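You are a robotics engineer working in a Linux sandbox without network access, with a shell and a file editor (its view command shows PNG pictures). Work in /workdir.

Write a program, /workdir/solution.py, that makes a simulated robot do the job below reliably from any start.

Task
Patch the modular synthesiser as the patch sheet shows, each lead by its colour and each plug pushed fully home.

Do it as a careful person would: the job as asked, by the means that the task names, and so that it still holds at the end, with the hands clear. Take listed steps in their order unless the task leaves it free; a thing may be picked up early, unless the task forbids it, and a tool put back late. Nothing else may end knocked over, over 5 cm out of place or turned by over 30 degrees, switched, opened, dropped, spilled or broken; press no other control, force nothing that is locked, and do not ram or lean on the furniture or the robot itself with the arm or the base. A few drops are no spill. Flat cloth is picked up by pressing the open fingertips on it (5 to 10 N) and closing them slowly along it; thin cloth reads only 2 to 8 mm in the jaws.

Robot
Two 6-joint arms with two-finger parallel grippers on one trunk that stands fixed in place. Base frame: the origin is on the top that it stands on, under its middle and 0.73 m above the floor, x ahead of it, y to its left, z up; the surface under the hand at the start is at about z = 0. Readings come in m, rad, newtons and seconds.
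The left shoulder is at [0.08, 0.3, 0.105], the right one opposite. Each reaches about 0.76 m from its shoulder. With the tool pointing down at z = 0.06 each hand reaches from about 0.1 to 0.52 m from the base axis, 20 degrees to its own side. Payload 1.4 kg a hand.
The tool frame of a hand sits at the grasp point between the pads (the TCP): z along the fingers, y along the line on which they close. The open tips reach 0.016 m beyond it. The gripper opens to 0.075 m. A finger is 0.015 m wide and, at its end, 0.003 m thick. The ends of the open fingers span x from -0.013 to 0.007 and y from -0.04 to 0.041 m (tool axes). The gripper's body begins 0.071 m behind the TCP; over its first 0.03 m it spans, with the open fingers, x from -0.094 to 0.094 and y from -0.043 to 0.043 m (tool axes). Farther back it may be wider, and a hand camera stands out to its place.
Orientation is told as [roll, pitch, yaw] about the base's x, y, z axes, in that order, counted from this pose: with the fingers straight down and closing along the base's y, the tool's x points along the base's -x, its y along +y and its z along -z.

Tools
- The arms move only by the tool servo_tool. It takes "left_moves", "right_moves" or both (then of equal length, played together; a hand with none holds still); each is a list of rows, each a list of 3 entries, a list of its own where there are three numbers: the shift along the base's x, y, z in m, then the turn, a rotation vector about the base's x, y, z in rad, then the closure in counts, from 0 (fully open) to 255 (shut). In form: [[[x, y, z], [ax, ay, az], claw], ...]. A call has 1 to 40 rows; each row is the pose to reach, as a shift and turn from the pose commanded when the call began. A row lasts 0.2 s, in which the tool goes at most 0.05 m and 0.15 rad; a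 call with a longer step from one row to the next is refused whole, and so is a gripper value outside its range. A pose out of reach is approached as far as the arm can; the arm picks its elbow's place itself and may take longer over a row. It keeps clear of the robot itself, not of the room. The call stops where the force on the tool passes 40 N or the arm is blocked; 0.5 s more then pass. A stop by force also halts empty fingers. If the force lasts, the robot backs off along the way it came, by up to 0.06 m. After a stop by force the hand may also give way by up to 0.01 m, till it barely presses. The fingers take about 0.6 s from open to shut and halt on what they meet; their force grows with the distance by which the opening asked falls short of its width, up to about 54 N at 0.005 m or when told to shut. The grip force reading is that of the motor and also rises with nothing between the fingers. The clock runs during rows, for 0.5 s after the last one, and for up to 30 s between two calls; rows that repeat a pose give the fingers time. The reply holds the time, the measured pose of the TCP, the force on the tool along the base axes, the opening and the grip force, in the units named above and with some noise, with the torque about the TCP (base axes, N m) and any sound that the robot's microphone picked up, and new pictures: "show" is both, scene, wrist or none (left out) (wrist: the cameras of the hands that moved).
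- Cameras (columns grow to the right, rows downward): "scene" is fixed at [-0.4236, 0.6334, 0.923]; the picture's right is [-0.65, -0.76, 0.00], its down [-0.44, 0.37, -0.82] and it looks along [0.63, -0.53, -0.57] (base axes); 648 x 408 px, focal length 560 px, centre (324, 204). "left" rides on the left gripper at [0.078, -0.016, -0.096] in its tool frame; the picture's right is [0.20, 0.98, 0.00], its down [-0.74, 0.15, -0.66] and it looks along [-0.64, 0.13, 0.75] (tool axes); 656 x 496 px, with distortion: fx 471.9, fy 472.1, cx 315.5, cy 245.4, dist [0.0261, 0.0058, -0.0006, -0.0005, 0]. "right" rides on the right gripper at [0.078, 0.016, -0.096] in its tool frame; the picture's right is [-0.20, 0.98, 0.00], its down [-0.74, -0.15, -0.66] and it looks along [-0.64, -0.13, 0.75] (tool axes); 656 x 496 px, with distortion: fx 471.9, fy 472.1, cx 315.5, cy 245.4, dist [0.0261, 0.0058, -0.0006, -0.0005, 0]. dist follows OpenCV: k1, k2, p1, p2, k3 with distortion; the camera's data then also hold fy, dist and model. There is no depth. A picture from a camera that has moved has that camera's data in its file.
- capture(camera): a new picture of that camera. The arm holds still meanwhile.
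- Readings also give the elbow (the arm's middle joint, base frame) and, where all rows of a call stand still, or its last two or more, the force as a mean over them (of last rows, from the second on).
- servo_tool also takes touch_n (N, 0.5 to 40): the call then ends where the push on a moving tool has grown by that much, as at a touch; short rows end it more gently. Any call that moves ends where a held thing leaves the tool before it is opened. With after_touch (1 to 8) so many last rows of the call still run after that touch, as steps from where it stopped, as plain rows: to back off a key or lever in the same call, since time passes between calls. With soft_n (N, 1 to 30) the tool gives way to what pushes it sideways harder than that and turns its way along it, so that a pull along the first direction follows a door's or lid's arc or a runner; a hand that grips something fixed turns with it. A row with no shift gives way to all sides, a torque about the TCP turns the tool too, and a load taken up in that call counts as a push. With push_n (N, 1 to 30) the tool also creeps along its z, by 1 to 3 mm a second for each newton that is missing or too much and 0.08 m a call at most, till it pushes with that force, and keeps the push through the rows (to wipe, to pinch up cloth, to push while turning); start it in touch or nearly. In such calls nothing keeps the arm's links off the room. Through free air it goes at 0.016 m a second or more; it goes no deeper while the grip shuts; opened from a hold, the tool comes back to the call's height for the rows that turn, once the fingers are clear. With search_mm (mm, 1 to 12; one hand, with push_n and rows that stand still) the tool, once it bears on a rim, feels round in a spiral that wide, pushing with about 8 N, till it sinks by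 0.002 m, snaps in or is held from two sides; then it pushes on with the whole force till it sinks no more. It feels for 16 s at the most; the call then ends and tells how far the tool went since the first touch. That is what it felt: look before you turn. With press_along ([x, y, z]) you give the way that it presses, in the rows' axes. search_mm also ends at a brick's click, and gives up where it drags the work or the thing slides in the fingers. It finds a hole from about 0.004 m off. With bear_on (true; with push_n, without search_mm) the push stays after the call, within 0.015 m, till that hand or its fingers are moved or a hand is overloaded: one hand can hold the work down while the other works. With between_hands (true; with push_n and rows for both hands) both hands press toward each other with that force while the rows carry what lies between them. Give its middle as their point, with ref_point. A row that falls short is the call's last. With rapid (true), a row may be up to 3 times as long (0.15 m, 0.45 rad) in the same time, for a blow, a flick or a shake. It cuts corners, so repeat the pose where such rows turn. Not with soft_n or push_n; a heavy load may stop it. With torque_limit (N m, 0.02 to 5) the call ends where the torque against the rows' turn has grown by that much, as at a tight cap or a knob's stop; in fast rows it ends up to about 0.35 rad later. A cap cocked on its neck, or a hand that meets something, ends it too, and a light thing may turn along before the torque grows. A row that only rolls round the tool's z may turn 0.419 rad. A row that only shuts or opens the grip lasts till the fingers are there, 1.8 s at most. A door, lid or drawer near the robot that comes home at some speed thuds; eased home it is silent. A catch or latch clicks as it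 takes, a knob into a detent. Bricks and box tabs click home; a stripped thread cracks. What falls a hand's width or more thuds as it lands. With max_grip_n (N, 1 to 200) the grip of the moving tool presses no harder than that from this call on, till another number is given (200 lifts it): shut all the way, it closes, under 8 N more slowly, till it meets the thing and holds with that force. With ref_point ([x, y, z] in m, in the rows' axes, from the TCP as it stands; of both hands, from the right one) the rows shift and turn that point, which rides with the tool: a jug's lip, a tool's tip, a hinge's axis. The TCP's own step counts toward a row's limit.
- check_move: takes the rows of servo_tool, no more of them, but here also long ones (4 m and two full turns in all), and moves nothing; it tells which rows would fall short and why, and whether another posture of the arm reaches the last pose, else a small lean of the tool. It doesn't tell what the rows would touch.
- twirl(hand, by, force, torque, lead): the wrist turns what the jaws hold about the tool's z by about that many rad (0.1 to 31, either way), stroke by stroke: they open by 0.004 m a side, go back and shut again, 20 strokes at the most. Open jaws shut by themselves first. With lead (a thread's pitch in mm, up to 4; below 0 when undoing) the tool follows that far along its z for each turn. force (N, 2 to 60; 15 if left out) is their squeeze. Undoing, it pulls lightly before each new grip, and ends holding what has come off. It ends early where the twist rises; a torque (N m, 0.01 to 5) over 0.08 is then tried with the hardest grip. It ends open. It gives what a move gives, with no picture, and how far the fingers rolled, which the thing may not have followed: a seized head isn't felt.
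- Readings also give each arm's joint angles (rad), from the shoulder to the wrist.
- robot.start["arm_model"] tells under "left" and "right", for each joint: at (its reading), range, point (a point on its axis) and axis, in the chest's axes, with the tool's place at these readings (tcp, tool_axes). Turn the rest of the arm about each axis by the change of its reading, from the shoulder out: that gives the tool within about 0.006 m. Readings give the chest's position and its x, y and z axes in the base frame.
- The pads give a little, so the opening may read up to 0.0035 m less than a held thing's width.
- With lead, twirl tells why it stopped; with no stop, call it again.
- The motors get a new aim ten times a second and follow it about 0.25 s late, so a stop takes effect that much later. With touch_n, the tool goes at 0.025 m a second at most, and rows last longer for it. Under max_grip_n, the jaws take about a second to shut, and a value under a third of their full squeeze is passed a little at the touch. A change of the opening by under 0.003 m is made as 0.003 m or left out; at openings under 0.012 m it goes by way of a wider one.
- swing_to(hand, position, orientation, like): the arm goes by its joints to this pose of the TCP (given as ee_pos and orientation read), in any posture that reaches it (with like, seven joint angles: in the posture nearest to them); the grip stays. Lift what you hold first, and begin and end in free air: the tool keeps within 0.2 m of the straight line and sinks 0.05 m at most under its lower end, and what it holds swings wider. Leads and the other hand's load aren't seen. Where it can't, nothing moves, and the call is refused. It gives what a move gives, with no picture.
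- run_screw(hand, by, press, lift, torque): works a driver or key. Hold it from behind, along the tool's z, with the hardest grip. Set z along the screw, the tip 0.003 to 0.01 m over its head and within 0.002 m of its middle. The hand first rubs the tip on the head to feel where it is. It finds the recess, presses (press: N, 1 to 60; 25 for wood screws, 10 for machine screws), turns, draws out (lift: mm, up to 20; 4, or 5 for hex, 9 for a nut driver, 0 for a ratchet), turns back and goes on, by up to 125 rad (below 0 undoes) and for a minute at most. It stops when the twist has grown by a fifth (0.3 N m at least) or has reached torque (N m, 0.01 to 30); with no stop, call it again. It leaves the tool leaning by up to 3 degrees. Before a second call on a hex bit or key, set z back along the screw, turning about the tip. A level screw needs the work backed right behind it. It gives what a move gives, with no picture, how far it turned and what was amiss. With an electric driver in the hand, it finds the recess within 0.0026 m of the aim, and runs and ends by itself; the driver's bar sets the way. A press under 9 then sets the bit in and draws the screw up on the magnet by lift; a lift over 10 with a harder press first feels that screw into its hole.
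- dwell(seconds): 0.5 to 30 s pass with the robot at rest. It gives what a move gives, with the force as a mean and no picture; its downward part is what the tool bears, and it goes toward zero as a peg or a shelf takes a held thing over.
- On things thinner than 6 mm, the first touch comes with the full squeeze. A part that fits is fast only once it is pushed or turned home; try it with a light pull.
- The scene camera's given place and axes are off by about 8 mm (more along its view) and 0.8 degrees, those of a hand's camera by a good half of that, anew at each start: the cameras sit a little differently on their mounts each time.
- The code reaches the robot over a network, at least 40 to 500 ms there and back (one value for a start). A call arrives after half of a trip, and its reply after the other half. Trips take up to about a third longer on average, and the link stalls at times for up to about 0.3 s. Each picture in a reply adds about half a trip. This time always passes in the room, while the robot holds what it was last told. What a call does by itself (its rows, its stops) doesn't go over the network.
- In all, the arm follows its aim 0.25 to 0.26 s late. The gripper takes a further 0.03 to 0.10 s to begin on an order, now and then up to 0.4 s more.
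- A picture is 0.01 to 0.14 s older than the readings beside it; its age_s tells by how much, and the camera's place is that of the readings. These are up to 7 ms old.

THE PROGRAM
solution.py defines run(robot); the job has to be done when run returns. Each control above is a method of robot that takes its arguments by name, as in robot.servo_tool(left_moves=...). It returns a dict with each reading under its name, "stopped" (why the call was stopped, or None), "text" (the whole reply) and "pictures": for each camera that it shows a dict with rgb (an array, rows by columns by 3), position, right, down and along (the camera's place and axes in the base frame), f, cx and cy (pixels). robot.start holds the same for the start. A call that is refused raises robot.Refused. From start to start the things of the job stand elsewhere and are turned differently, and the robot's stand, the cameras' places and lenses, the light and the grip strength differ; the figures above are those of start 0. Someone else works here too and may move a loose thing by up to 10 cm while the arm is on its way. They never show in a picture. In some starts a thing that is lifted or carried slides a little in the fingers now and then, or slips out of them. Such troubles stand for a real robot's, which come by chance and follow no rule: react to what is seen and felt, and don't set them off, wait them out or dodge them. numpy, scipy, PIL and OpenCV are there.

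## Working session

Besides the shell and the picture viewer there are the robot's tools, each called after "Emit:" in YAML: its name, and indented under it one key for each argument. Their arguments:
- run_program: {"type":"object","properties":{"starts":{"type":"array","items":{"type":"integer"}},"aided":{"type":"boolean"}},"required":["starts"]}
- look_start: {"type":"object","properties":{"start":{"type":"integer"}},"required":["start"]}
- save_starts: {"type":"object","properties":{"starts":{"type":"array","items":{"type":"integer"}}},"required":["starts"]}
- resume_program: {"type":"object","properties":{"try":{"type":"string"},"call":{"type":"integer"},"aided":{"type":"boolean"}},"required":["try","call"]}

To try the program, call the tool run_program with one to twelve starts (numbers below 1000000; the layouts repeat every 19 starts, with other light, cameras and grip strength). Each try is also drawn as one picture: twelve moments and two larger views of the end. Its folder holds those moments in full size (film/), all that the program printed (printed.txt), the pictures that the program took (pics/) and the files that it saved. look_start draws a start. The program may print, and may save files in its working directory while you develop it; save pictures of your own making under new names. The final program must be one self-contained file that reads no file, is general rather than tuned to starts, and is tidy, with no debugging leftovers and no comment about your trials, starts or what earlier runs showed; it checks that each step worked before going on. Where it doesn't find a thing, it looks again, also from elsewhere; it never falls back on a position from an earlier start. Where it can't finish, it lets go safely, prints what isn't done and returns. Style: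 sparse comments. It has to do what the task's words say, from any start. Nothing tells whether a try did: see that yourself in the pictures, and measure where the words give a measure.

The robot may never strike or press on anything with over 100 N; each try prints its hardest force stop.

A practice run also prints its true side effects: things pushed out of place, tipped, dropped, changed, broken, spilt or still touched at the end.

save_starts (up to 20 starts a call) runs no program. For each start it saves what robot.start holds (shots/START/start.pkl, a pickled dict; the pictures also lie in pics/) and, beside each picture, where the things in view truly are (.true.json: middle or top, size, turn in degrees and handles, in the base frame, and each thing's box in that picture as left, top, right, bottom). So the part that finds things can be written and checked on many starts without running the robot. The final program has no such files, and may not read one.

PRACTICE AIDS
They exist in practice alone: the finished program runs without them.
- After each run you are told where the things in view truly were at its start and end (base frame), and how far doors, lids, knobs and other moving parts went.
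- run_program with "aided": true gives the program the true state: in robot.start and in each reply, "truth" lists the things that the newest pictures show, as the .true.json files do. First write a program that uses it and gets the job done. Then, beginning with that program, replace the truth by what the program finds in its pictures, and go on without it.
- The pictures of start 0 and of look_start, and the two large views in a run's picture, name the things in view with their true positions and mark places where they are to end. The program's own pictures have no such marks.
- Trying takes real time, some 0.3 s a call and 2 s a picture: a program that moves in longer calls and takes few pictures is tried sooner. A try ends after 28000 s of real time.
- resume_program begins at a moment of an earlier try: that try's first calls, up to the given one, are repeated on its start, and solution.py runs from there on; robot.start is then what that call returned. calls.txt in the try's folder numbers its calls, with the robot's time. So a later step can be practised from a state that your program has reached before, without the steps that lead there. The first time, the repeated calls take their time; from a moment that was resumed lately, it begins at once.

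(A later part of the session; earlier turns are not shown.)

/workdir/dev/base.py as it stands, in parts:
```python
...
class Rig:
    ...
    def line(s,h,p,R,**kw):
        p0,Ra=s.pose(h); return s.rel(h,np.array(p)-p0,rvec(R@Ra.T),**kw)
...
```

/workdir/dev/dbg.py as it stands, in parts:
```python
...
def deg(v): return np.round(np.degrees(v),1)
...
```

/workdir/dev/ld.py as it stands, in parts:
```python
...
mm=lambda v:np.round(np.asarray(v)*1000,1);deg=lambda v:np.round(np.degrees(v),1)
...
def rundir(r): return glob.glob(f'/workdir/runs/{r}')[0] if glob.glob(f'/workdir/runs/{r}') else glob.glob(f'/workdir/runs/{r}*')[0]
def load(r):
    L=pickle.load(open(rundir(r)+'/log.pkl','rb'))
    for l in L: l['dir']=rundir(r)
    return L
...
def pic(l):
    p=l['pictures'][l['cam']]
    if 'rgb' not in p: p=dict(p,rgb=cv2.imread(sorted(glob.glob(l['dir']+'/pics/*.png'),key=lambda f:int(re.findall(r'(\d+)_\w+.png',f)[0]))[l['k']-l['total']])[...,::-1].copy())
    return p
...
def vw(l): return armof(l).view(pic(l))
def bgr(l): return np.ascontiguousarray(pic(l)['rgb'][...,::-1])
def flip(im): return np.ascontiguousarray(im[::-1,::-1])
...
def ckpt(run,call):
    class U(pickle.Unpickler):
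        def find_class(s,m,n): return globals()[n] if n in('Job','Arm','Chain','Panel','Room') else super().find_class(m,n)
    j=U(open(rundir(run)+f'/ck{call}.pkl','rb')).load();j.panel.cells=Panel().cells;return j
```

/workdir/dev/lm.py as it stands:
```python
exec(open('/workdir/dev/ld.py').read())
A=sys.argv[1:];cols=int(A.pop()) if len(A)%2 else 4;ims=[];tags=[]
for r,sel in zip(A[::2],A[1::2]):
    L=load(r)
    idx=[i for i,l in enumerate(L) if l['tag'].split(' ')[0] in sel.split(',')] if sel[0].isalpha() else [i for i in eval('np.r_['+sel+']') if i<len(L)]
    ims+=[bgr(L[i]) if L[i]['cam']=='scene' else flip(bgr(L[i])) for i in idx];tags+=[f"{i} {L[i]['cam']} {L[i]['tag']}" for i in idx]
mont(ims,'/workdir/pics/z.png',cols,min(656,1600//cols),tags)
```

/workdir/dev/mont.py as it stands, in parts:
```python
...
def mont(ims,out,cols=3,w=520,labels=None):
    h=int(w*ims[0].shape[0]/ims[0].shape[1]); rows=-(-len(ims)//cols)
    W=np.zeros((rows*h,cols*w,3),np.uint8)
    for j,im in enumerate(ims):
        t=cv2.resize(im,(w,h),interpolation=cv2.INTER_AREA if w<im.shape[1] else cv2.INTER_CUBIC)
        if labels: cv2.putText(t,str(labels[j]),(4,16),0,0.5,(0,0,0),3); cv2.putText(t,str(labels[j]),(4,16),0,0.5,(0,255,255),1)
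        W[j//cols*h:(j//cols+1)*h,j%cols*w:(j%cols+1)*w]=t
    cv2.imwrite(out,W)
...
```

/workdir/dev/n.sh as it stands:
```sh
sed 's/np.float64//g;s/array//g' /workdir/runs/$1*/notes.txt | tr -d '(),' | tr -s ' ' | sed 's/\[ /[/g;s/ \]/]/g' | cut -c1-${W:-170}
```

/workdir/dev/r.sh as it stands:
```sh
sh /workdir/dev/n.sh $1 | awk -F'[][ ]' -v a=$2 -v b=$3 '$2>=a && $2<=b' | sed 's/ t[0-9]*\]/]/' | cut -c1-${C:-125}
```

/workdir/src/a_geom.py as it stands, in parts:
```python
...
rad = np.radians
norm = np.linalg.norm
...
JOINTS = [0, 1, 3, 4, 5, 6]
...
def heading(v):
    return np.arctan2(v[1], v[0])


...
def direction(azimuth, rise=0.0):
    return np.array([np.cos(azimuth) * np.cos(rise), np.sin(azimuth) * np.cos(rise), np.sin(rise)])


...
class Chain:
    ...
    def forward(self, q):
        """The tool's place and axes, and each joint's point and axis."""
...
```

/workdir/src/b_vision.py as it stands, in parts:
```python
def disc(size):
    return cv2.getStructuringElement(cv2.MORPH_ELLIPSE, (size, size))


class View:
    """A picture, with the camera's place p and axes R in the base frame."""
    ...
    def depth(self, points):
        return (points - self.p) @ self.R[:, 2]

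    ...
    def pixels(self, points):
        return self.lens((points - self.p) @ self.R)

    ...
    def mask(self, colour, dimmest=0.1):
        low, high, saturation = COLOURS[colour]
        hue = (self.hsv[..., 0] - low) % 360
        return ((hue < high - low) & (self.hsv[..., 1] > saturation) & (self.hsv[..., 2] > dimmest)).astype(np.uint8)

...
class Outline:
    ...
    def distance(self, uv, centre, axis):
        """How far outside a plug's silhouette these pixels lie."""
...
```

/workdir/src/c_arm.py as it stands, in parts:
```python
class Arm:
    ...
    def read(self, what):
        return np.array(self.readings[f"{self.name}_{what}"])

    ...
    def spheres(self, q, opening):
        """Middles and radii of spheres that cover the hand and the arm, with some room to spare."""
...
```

```bash
cd /workdir; sed -n '/UNPLUG/,$p' runs/027*/notes.txt | cut -c1-130; grep wipe runs/027*/notes.txt; python3 dev/lm.py 027 -4:0 4
```

```text
[13 c83 t119] UNPLUG
[15 c89 t124] gripped p=[281.4 -64.8  73.9] z=[ 0.43 -0.25 -0.87] F=[ 0.4 -1.6  0.9] open=0.0107 gf=59.1
[15 c89 t124]       true [0.289, -0.066, 0.063] -130 1 [0.038, 0.088]
[16 c91 t126] pull 4 p=[282.3 -65.5  74.5] z=[ 0.43 -0.25 -0.87] F=[-0.4 -0.8 -3.8] open=0.0107 gf=59.3
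[16 c91 t126]       true [0.289, -0.066, 0.063] -129 1 [0.038, 0.088]
[16 c91 t126] []
[17 c93 t127] pull 8 p=[282.4 -65.1  75.2] z=[ 0.43 -0.25 -0.87] F=[-0.1 -1.3 -8.9] open=0.0107 gf=59.1
[17 c93 t127]       true [0.289, -0.066, 0.063] -130 1 [0.038, 0.088]
[17 c93 t127] []
[18 c95 t128] pull 12 p=[283.2 -65.6  76.9] z=[ 0.43 -0.25 -0.86] F=[  0.2  -1.4 -11.2] open=0.0107 gf=58.5
[18 c95 t128]       true [0.289, -0.066, 0.064] -130 1 [0.039, 0.089]
[18 c95 t128] []
[18 c96 t129] said  ['heard: pop']
[19 c97 t129] pull 16 p=[299.1 -62.  110.5] z=[ 0.53 -0.22 -0.82] F=[ 0.6  0.1 -0.7] open=0.0107 gf=59.5
[19 c97 t129]       true [0.307, -0.062, 0.1] -130 8 [0.074, 0.126]
[19 c97 t129] []
[5 c59 t89] wipe (0.045, array([20., 20.])) 26 found [-3.  -0.7 -3. ]
[5 c62 t98]    wiped [ 39.4 -10.8  -4.8] -0.3 [ 2.5 -1.1 -0.9] 5.2 0.0116
```

View /workdir/pics/z.png

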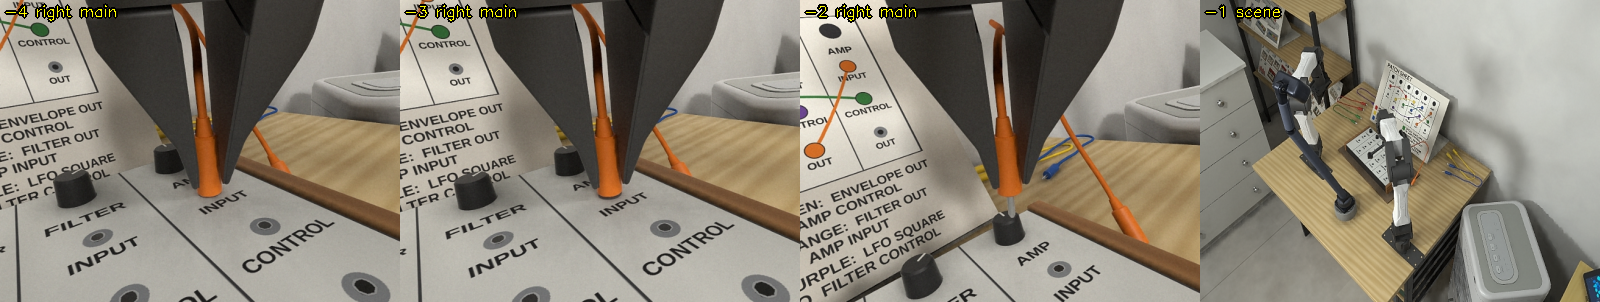

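```bash
cd /workdir; C=170 sh dev/r.sh 024_start17 184 192 | grep -v said; python3 dev/lm.py 024_start17 182:190 4
```

```text
[184 c509] find red [339.1 308.2 0.] True [] [[229.4 395.5 40.]
[185 c511] find red [229.4 395.5 40.] True [[232.1 424.5 8.7] 113.0 0.0] [[250.8 412.4 12.4]]
[186 c513] hover red cost 0.4 60 [0.5 0. -0.87] None
[186 c513] true [0.255 0.418 0.006] 175 88 [-0.001 0.014]
[186 c513] true [0.233 0.424 0.008] -153 97 [-0.001 0.017]
[187 c515] refind [-0.3 -1.8 -0.8]
[187 c515] FAIL real 1407 cpu 88.88
[187 c515] CHECKPOINT 515 red
[188 c517] find red [232.1 424.5 8.7] True [] [[176.7 398.8 74.5]
[189 c519] find red [176.7 398.8 74.5] True [] [[248.8 412.5 12.]
[190 c521] find red [227.9 417.5 15.8] True [] [[160.4 393.6 89.]]
[191 c523] find red [160.4 393.6 89.] True [] [[219. 418.6 26.7]]
[192 c525] find red [219. 418.6 26.7] True [] [[249. 396.1 5.8]
```

View /workdir/pics/z.png

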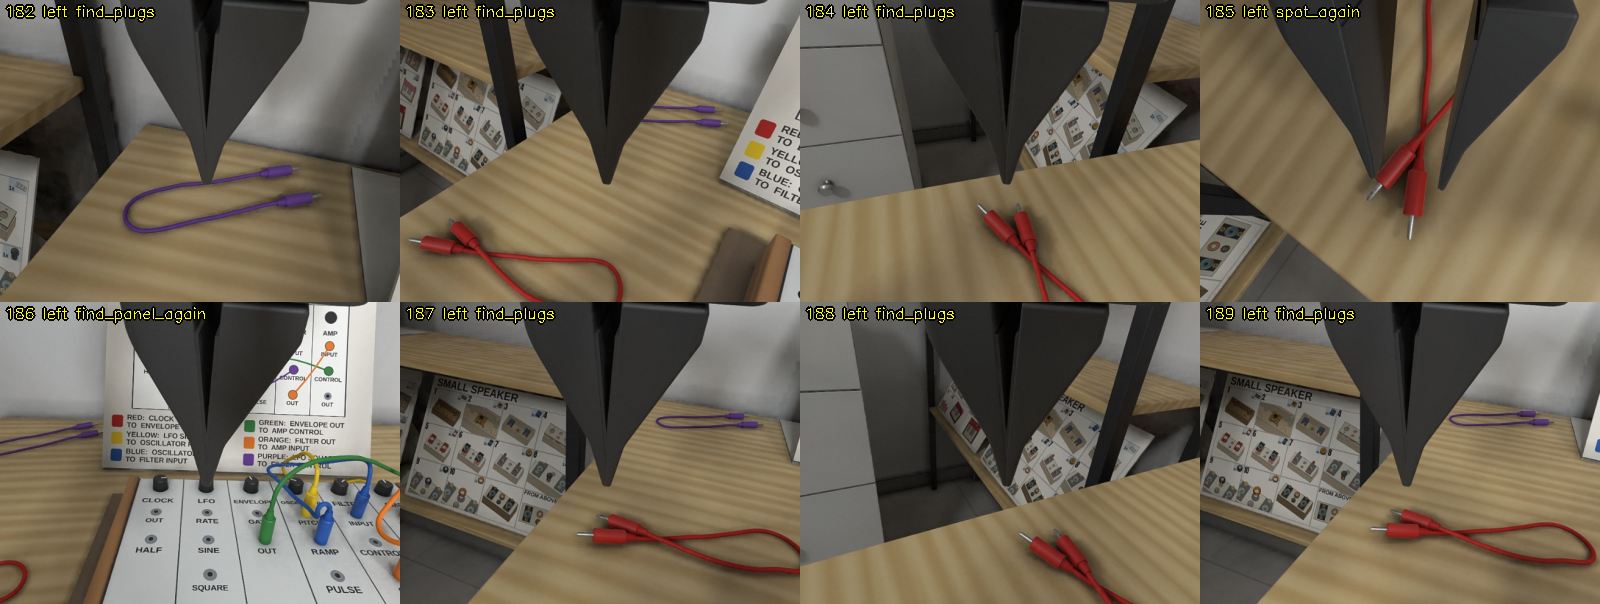

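```bash
cd /workdir; python3 - <<'E'
exec(open('/workdir/dev/ld.py').read())
ims=[];tags=[]
for r in ('024_start11','024_start17','024_start2','024_start3','024_start6','024_start9'):
    L=load(r);k=[i for i,l in enumerate(L) if l['tag']=='find_leads']
    for i in (k[0],k[2]): ims.append(flip(bgr(L[i])));tags.append(r[4:]+' '+L[i]['cam'])
mont(ims,'/workdir/pics/z.png',4,440,tags)
E
```

```text
(no output)
```

View /workdir/pics/z.png

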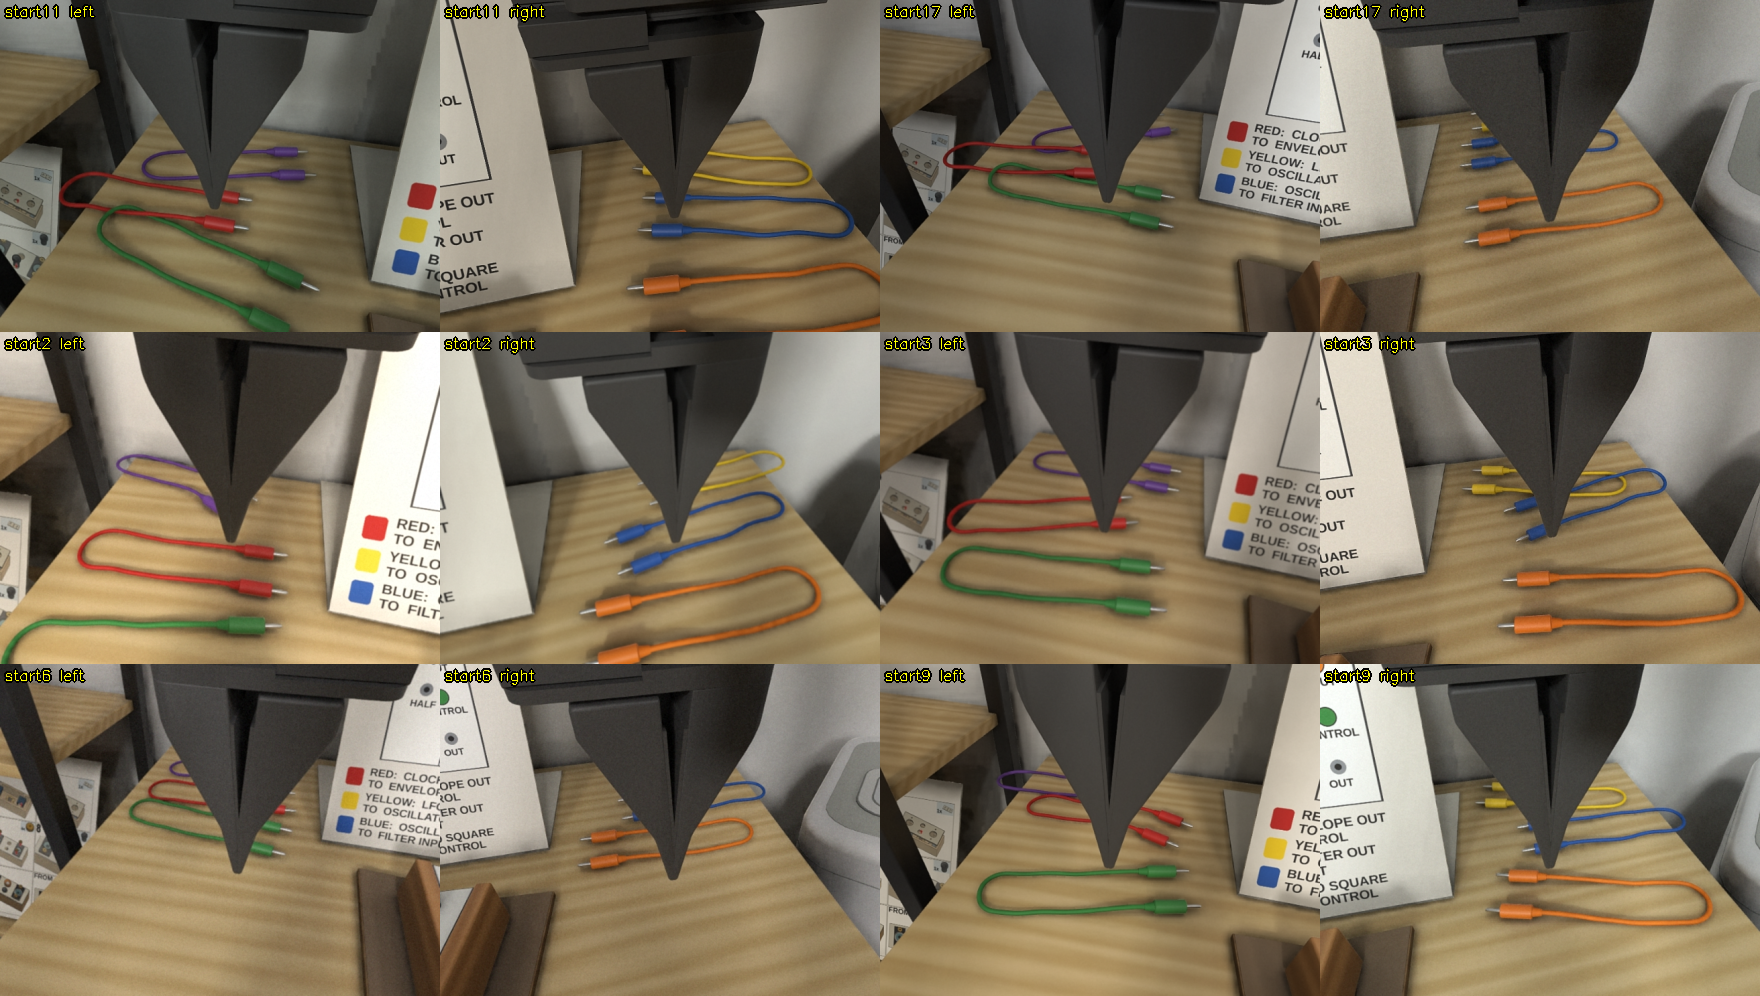

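```bash
cd /workdir; python3 - <<'E'
exec(open('/workdir/dev/ld.py').read())
ims=[]
for r,n,a,b in (('024_start11',0,'green','red'),('024_start17',1,'green','red'),('024_start17',1,'purple','red'),('024_start3',3,'blue','yellow'),('024_start9',1,'purple','red'),('024_start6',1,'green','red')):
    L=load(r);k=[i for i,l in enumerate(L) if l['tag']=='find_leads'][n];v=vw(L[k])
    m=cv2.dilate(v.mask(a),disc(9))&cv2.dilate(v.mask(b),disc(9));y,x=np.argwhere(m).mean(0).astype(int) if m.any() else (200,300)
    im=cv2.getRectSubPix(bgr(L[k]),(170,110),(float(x),float(y)));ims.append(flip(cv2.resize((255*(im/255)**.7).astype(np.uint8),None,fx=2.6,fy=2.6,interpolation=cv2.INTER_CUBIC)))
cv2.imwrite('pics/z.png',np.vstack([np.hstack(ims[:3]),np.hstack(ims[3:])]))
import json
for s in range(19):
    T={}
    for f in glob.glob(f'shots/{s}/pics/*.true.json'):
        j=json.load(open(f));j=j if isinstance(j,list) else [x for v in j.values() if isinstance(v,list) for x in v]
        for t in j:
            if isinstance(t,dict) and 'plug' in t.get('name',''): T[t['name'].split()[0],tuple(t['centre'])]=t['yaw']
    U={}
    for (c,p),yaw in T.items(): U.setdefault(c,[]).append(np.array(p)-np.outer(np.linspace(0,0.15,60),direction(rad(yaw))))
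    print(s,[f"{a[0]}{b[0]}:{1000*norm(np.vstack(U[a])[:,None]-np.vstack(U[b]),axis=2).min():.0f}({len(U[a])+len(U[b])})" for a,b in(('green','red'),('red','purple'),('orange','blue'),('blue','yellow')) if a in U and b in U],end='; ')
E
```

```text
0 ['gr:0(4)', 'ob:0(4)', 'by:29(4)']; 1 ['gr:75(4)', 'rp:0(4)', 'ob:21(4)']; 2 ['gr:9(4)', 'ob:6(4)', 'by:62(4)']; 3 ['gr:26(4)', 'rp:60(4)', 'ob:0(4)']; 4 ['gr:20(4)', 'ob:34(4)', 'by:0(4)']; 5 ['gr:72(4)', 'ob:19(4)', 'by:0(4)']; 6 ['gr:3(4)', 'ob:41(4)', 'by:13(4)']; 7 ['gr:35(4)', 'ob:1(4)', 'by:29(4)']; 8 ['gr:38(4)', 'ob:17(4)', 'by:0(4)']; 9 ['gr:2(4)', 'ob:0(4)', 'by:19(4)']; 10 ['gr:6(4)', 'ob:0(4)', 'by:43(4)']; 11 ['gr:70(3)', 'rp:39(3)', 'ob:9(4)', 'by:1(4)']; 12 ['gr:5(4)', 'ob:13(4)', 'by:24(4)']; 13 ['gr:23(4)', 'rp:10(4)', 'ob:1(3)']; 14 ['gr:0(4)', 'ob:20(4)', 'by:88(3)']; 15 ['gr:2(4)', 'ob:48(4)', 'by:1(4)']; 16 ['gr:1(4)', 'ob:20(4)', 'by:0(4)']; 17 ['gr:69(4)', 'ob:7(4)', 'by:9(4)']; 18 ['gr:27(2)', 'ob:40(4)', 'by:25(4)']; 
```

View /workdir/pics/z.png

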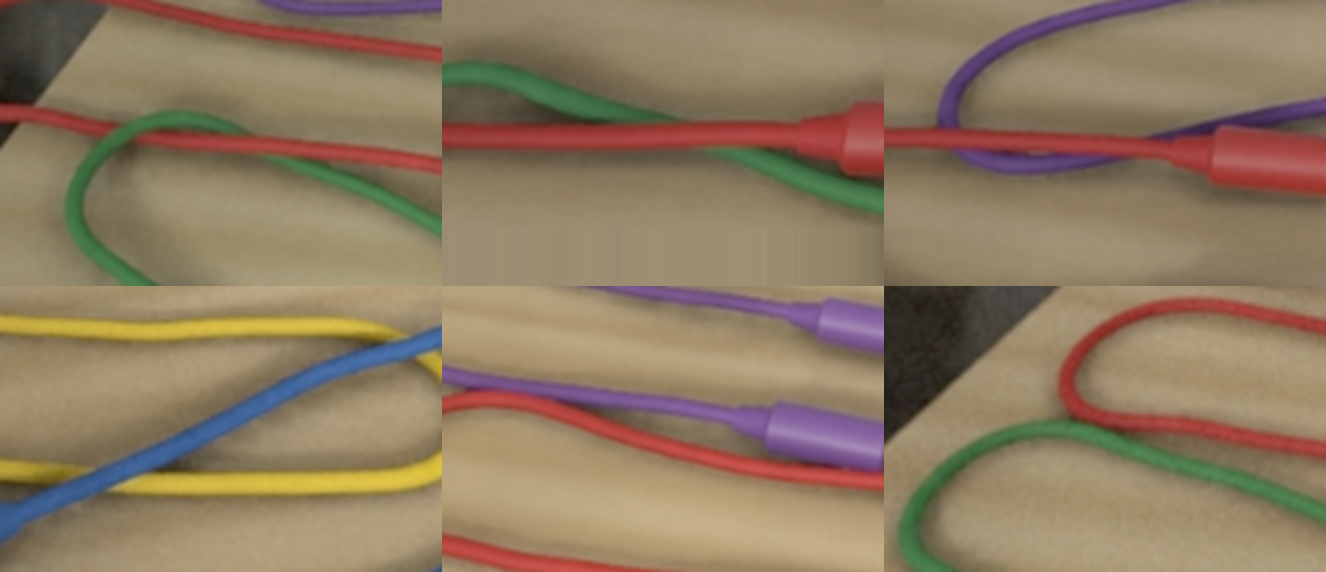

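```bash
cd /workdir; C=150 sh dev/r.sh 024_start9 35 37; python3 - <<'E'
exec(open('/workdir/dev/ld.py').read())
j=ckpt('024_start9',86);a=j.arms[1];M=pickle.load(open(rundir('024_start9')+'/mov.pkl','rb'))
print(j.panel.p,j.room.sheet[0],deg(heading(j.room.sheet[1][:,1]))-90)
for m in M:
    if 90<m['call']<97:
        mi,ra=a.spheres(m['q'],0.028);d=(j.room.distance(mi)-ra)[-21:];print(m['call'],m['by'],deg(m['q']),m['F'],(d*1000).round().astype(int))
p,R,pts,ax=a.chain.forward(m['q']);print(mm(pts),R.round(2));print(mm((pts-j.room.sheet[0])@j.room.sheet[1]))
E
```

```text
[35 c90] find orange [353.6 -200.9 5.7] True [[344.7 -203.4 12.9] -152.9 0.0] []
[36 c92] hover orange cost 1.405 68 [0.37 -0.17 -0.91] [33.7 -229.8 -40.6] [-4.1 1.9 -1.5] -146.7 0.0
[36 c92] true [0.354 -0.199 0.009] -40 72 [-0.007 0.025]
[36 c92] true [0.339 -0.1 0.063] -108 1 [0.038 0.088]
[36 c93] said ['the right forearm leant on something up to 6 N']
[36 c95] said ['the right forearm leant on something up to 5 N']
[37 c96] low [27.9 -5.2 23.3] -10.1 0.0 [3.7 1.9 8.]
[37 c96] true [0.325 -0.218 0.007] -47 86 [-0.003 0.017]
[0.2971 0.0267 0.052 ] [0.5374 0.0113 0.1601] -0.09999999999999432
91 travel [21.6 41.  67.1 85.9 96.1 10.7] [-6.8 -3.  -1.9] [ 87  53  42  51  -1   8  60  85  31  47  22  61 114 153 167 169 169 151 104  28 -48]
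93 bring [23.3 40.4 79.7 83.9 98.1  6. ] [5.1 2.  0. ] [ 85  25  51  14   7  25  67  67  36  48  22  50 107 127 156 174 174 155 105  29 -48]
94 creep [23.2 40.8 78.8 84.2 98.   6. ] [-4.3 -2.2 -0.4] [ 85  26  49  15   5  23  66  67  37  46  20  49 105 127 154 174 174 155 104  28 -48]
95 creep [23.4 41.1 79.8 82.7 98.   6.2] [3.7 1.9 8. ] [ 80  24  46   8   2  20  63  64  31  44  18  46 104 124 152 175 175 155 104  28 -48]
[[  60.  -299.9   64.1]
 [  75.6 -312.4  105. ]
 [ 247.2 -450.7  250.4]
 [ 443.3 -608.6  265.1]
 [ 467.1 -627.6  187. ]
 [ 419.1 -619.8  166. ]] [[-0.47  0.73 -0.49]
 [ 0.85  0.22 -0.47]
 [-0.24 -0.64 -0.73]]
[[-321.5 -312.4  364.7]
 [-278.2 -324.9  371.6]
 [ -66.3 -462.7  295.4]
 [  44.7 -620.1  132.5]
 [ -11.1 -639.1   72.9]
 [ -53.3 -631.4  104. ]]
```

```bash
cd /workdir; python3 - <<'E'
exec(open('/workdir/dev/ld.py').read())
j=ckpt('024_start9',86);a=j.arms[1];M=pickle.load(open(rundir('024_start9')+'/mov.pkl','rb'))
m=[m for m in M if m['call']==95][0]
p,R,pts,ax=a.chain.forward(m['q']);print(mm(pts[2:]),ax[3:].round(2),mm(p),R.round(2));print(mm((pts[2:]-j.room.sheet[0])@j.room.sheet[1]),mm((pts[3:]-p)@R))
E
grep -h leant runs/0*/notes.txt | cut -c1-100; grep -l leant runs/0*/notes.txt; python3 dev/lm.py 024_start9 33:37 4
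```

```text
[[ 237.7 -223.1  304. ]
 [ 458.9 -127.5  229.7]
 [ 465.  -124.9  146.1]
 [ 420.8 -149.3  129.9]] [[-0.4   0.92 -0.  ]
 [-0.84 -0.36  0.4 ]
 [-0.31 -0.29 -0.91]] [ 341.4 -198.4   28. ] [[-0.88 -0.35 -0.31]
 [-0.27  0.92 -0.29]
 [ 0.38 -0.17 -0.91]]
[[ -25.  -235.2  330.9]
 [  21.2 -139.   102.4]
 [ -48.2 -136.3   55.4]
 [ -84.3 -160.9   85.5]] [[ -45.1  -10.2 -239.6]
 [ -83.3    4.3 -166.3]
 [ -44.     0.  -131. ]]
[23 c56 t94] said  ['the left forearm leant on something, up to 10 N']
[24 c58 t96] said stopped in row 4 (left hand): the arm was blocked (forearm on something outside); 
[25 c60 t100] said  ['the left forearm leant on something, up to 7 N']
[62 c144 t203] said stopped in row 5 (left hand): the arm was blocked; the commanded pose is now the
[48 c117 t186] said  ['the right forearm leant on something, up to 6 N']
[36 c93 t160] said  ['the right forearm leant on something, up to 6 N']
[36 c95 t164] said  ['the right forearm leant on something, up to 5 N']
runs/019_start1/notes.txt
runs/023_start9/notes.txt
runs/024_start9/notes.txt
```

View /workdir/pics/z.png

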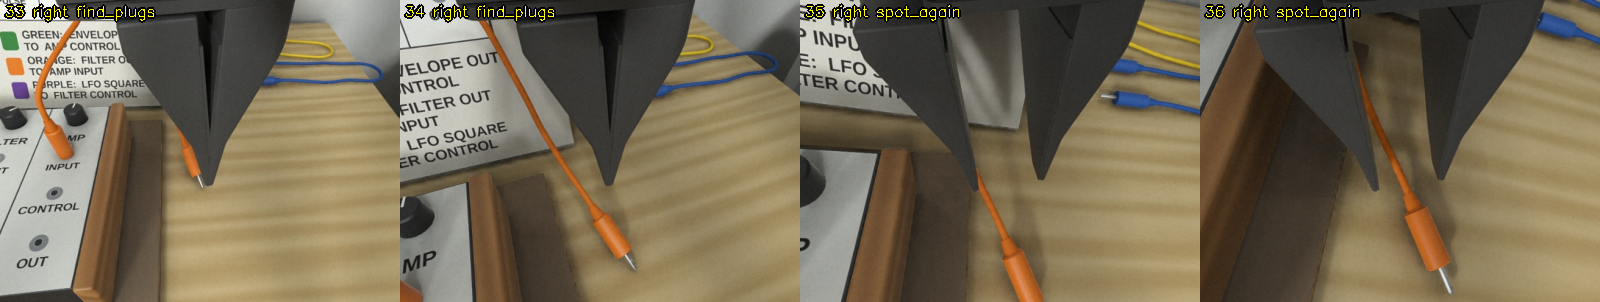

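```bash
cd /workdir; python3 - <<'E'
exec(open('/workdir/dev/ld.py').read())
ims=[]
for r,ck,n in(('024_start9',86,0),('024_start6',101,3),('024_start6',101,5)):
  j=ckpt(r,ck);L=load(r);l=[l for l in L if l['cam']=='scene'][n];P=pic(l);v=View(P,np.array(P['position']),np.c_[P['right'],P['down'],P['along']],np.ones(3))
  for a in j.arms:
    q=np.array(l[a.name+'_joint angles'])[JOINTS]+a.offsets;p,R,pts,ax=a.chain.forward(q);c=v.pixels(pts[4]);S=2.6
    im=cv2.resize((255*(cv2.getRectSubPix(bgr(l),(110,130),tuple(c))/255)**.55).astype(np.uint8),None,fx=S,fy=S,interpolation=cv2.INTER_CUBIC)
    px=lambda x:tuple(((v.pixels(x)-c+[55,65])*S).astype(int))
    for x in(pts[3],pts[4],pts[5],p): cv2.circle(im,px(x),2,(0,255,255),-1)
    cv2.circle(im,px(pts[4]+.02*ax[4]),int(.048*S*v.f/v.depth(pts[4])),(0,0,255),1);cv2.line(im,px(pts[4]),px(pts[4]-.05*ax[4]),(0,255,0),1);ims.append(im)
cv2.imwrite('pics/z.png',np.hstack(ims))
E
```

```text
Traceback (most recent call last):
  File "<stdin>", line 6, in <module>
KeyError: 'left_joint angles'
```

View /workdir/pics/z.png

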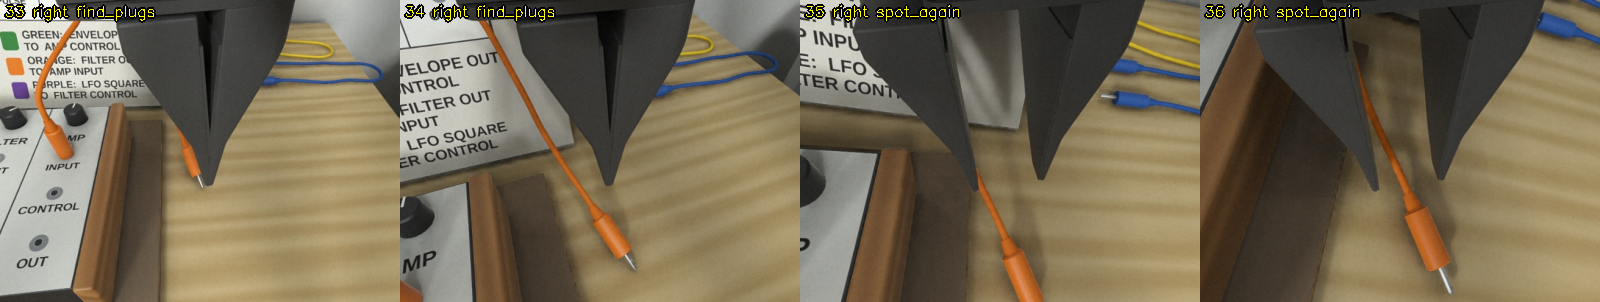

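```bash
cd /workdir; python3 - <<'E'
exec(open('/workdir/dev/ld.py').read())
ims=[]
for r,ck,n in(('024_start9',86,0),('024_start6',101,3),('024_start6',101,5)):
  j=ckpt(r,ck);L=load(r);l=[l for l in L if l['cam']=='scene'][n];P=pic(l);v=View(P,np.array(P['position']),np.c_[P['right'],P['down'],P['along']],np.ones(3));M=pickle.load(open(rundir(r)+'/mov.pkl','rb'))
  for a in j.arms:
    q=[m for m in M if m['arm']==a.name and m['call']<l['call']][-1]['q'];p,R,pts,ax=a.chain.forward(q);c=v.pixels(pts[4]);S=2.4
    im=cv2.resize((255*(cv2.getRectSubPix(bgr(l),(110,130),tuple(c))/255)**.55).astype(np.uint8),None,fx=S,fy=S,interpolation=cv2.INTER_CUBIC)
    px=lambda x:tuple(((v.pixels(x)-c+[55,65])*S).astype(int))
    for x in(pts[3],pts[4],pts[5],p): cv2.circle(im,px(x),2,(0,255,255),-1)
    cv2.circle(im,px(pts[4]+.02*ax[4]),int(.048*S*v.f/v.depth(pts[4])),(0,0,255),1);cv2.line(im,px(pts[4]),px(pts[4]-.05*ax[4]),(0,255,0),1);ims.append(im)
cv2.imwrite('pics/z.png',np.hstack(ims))
E
```

```text
(no output)
```

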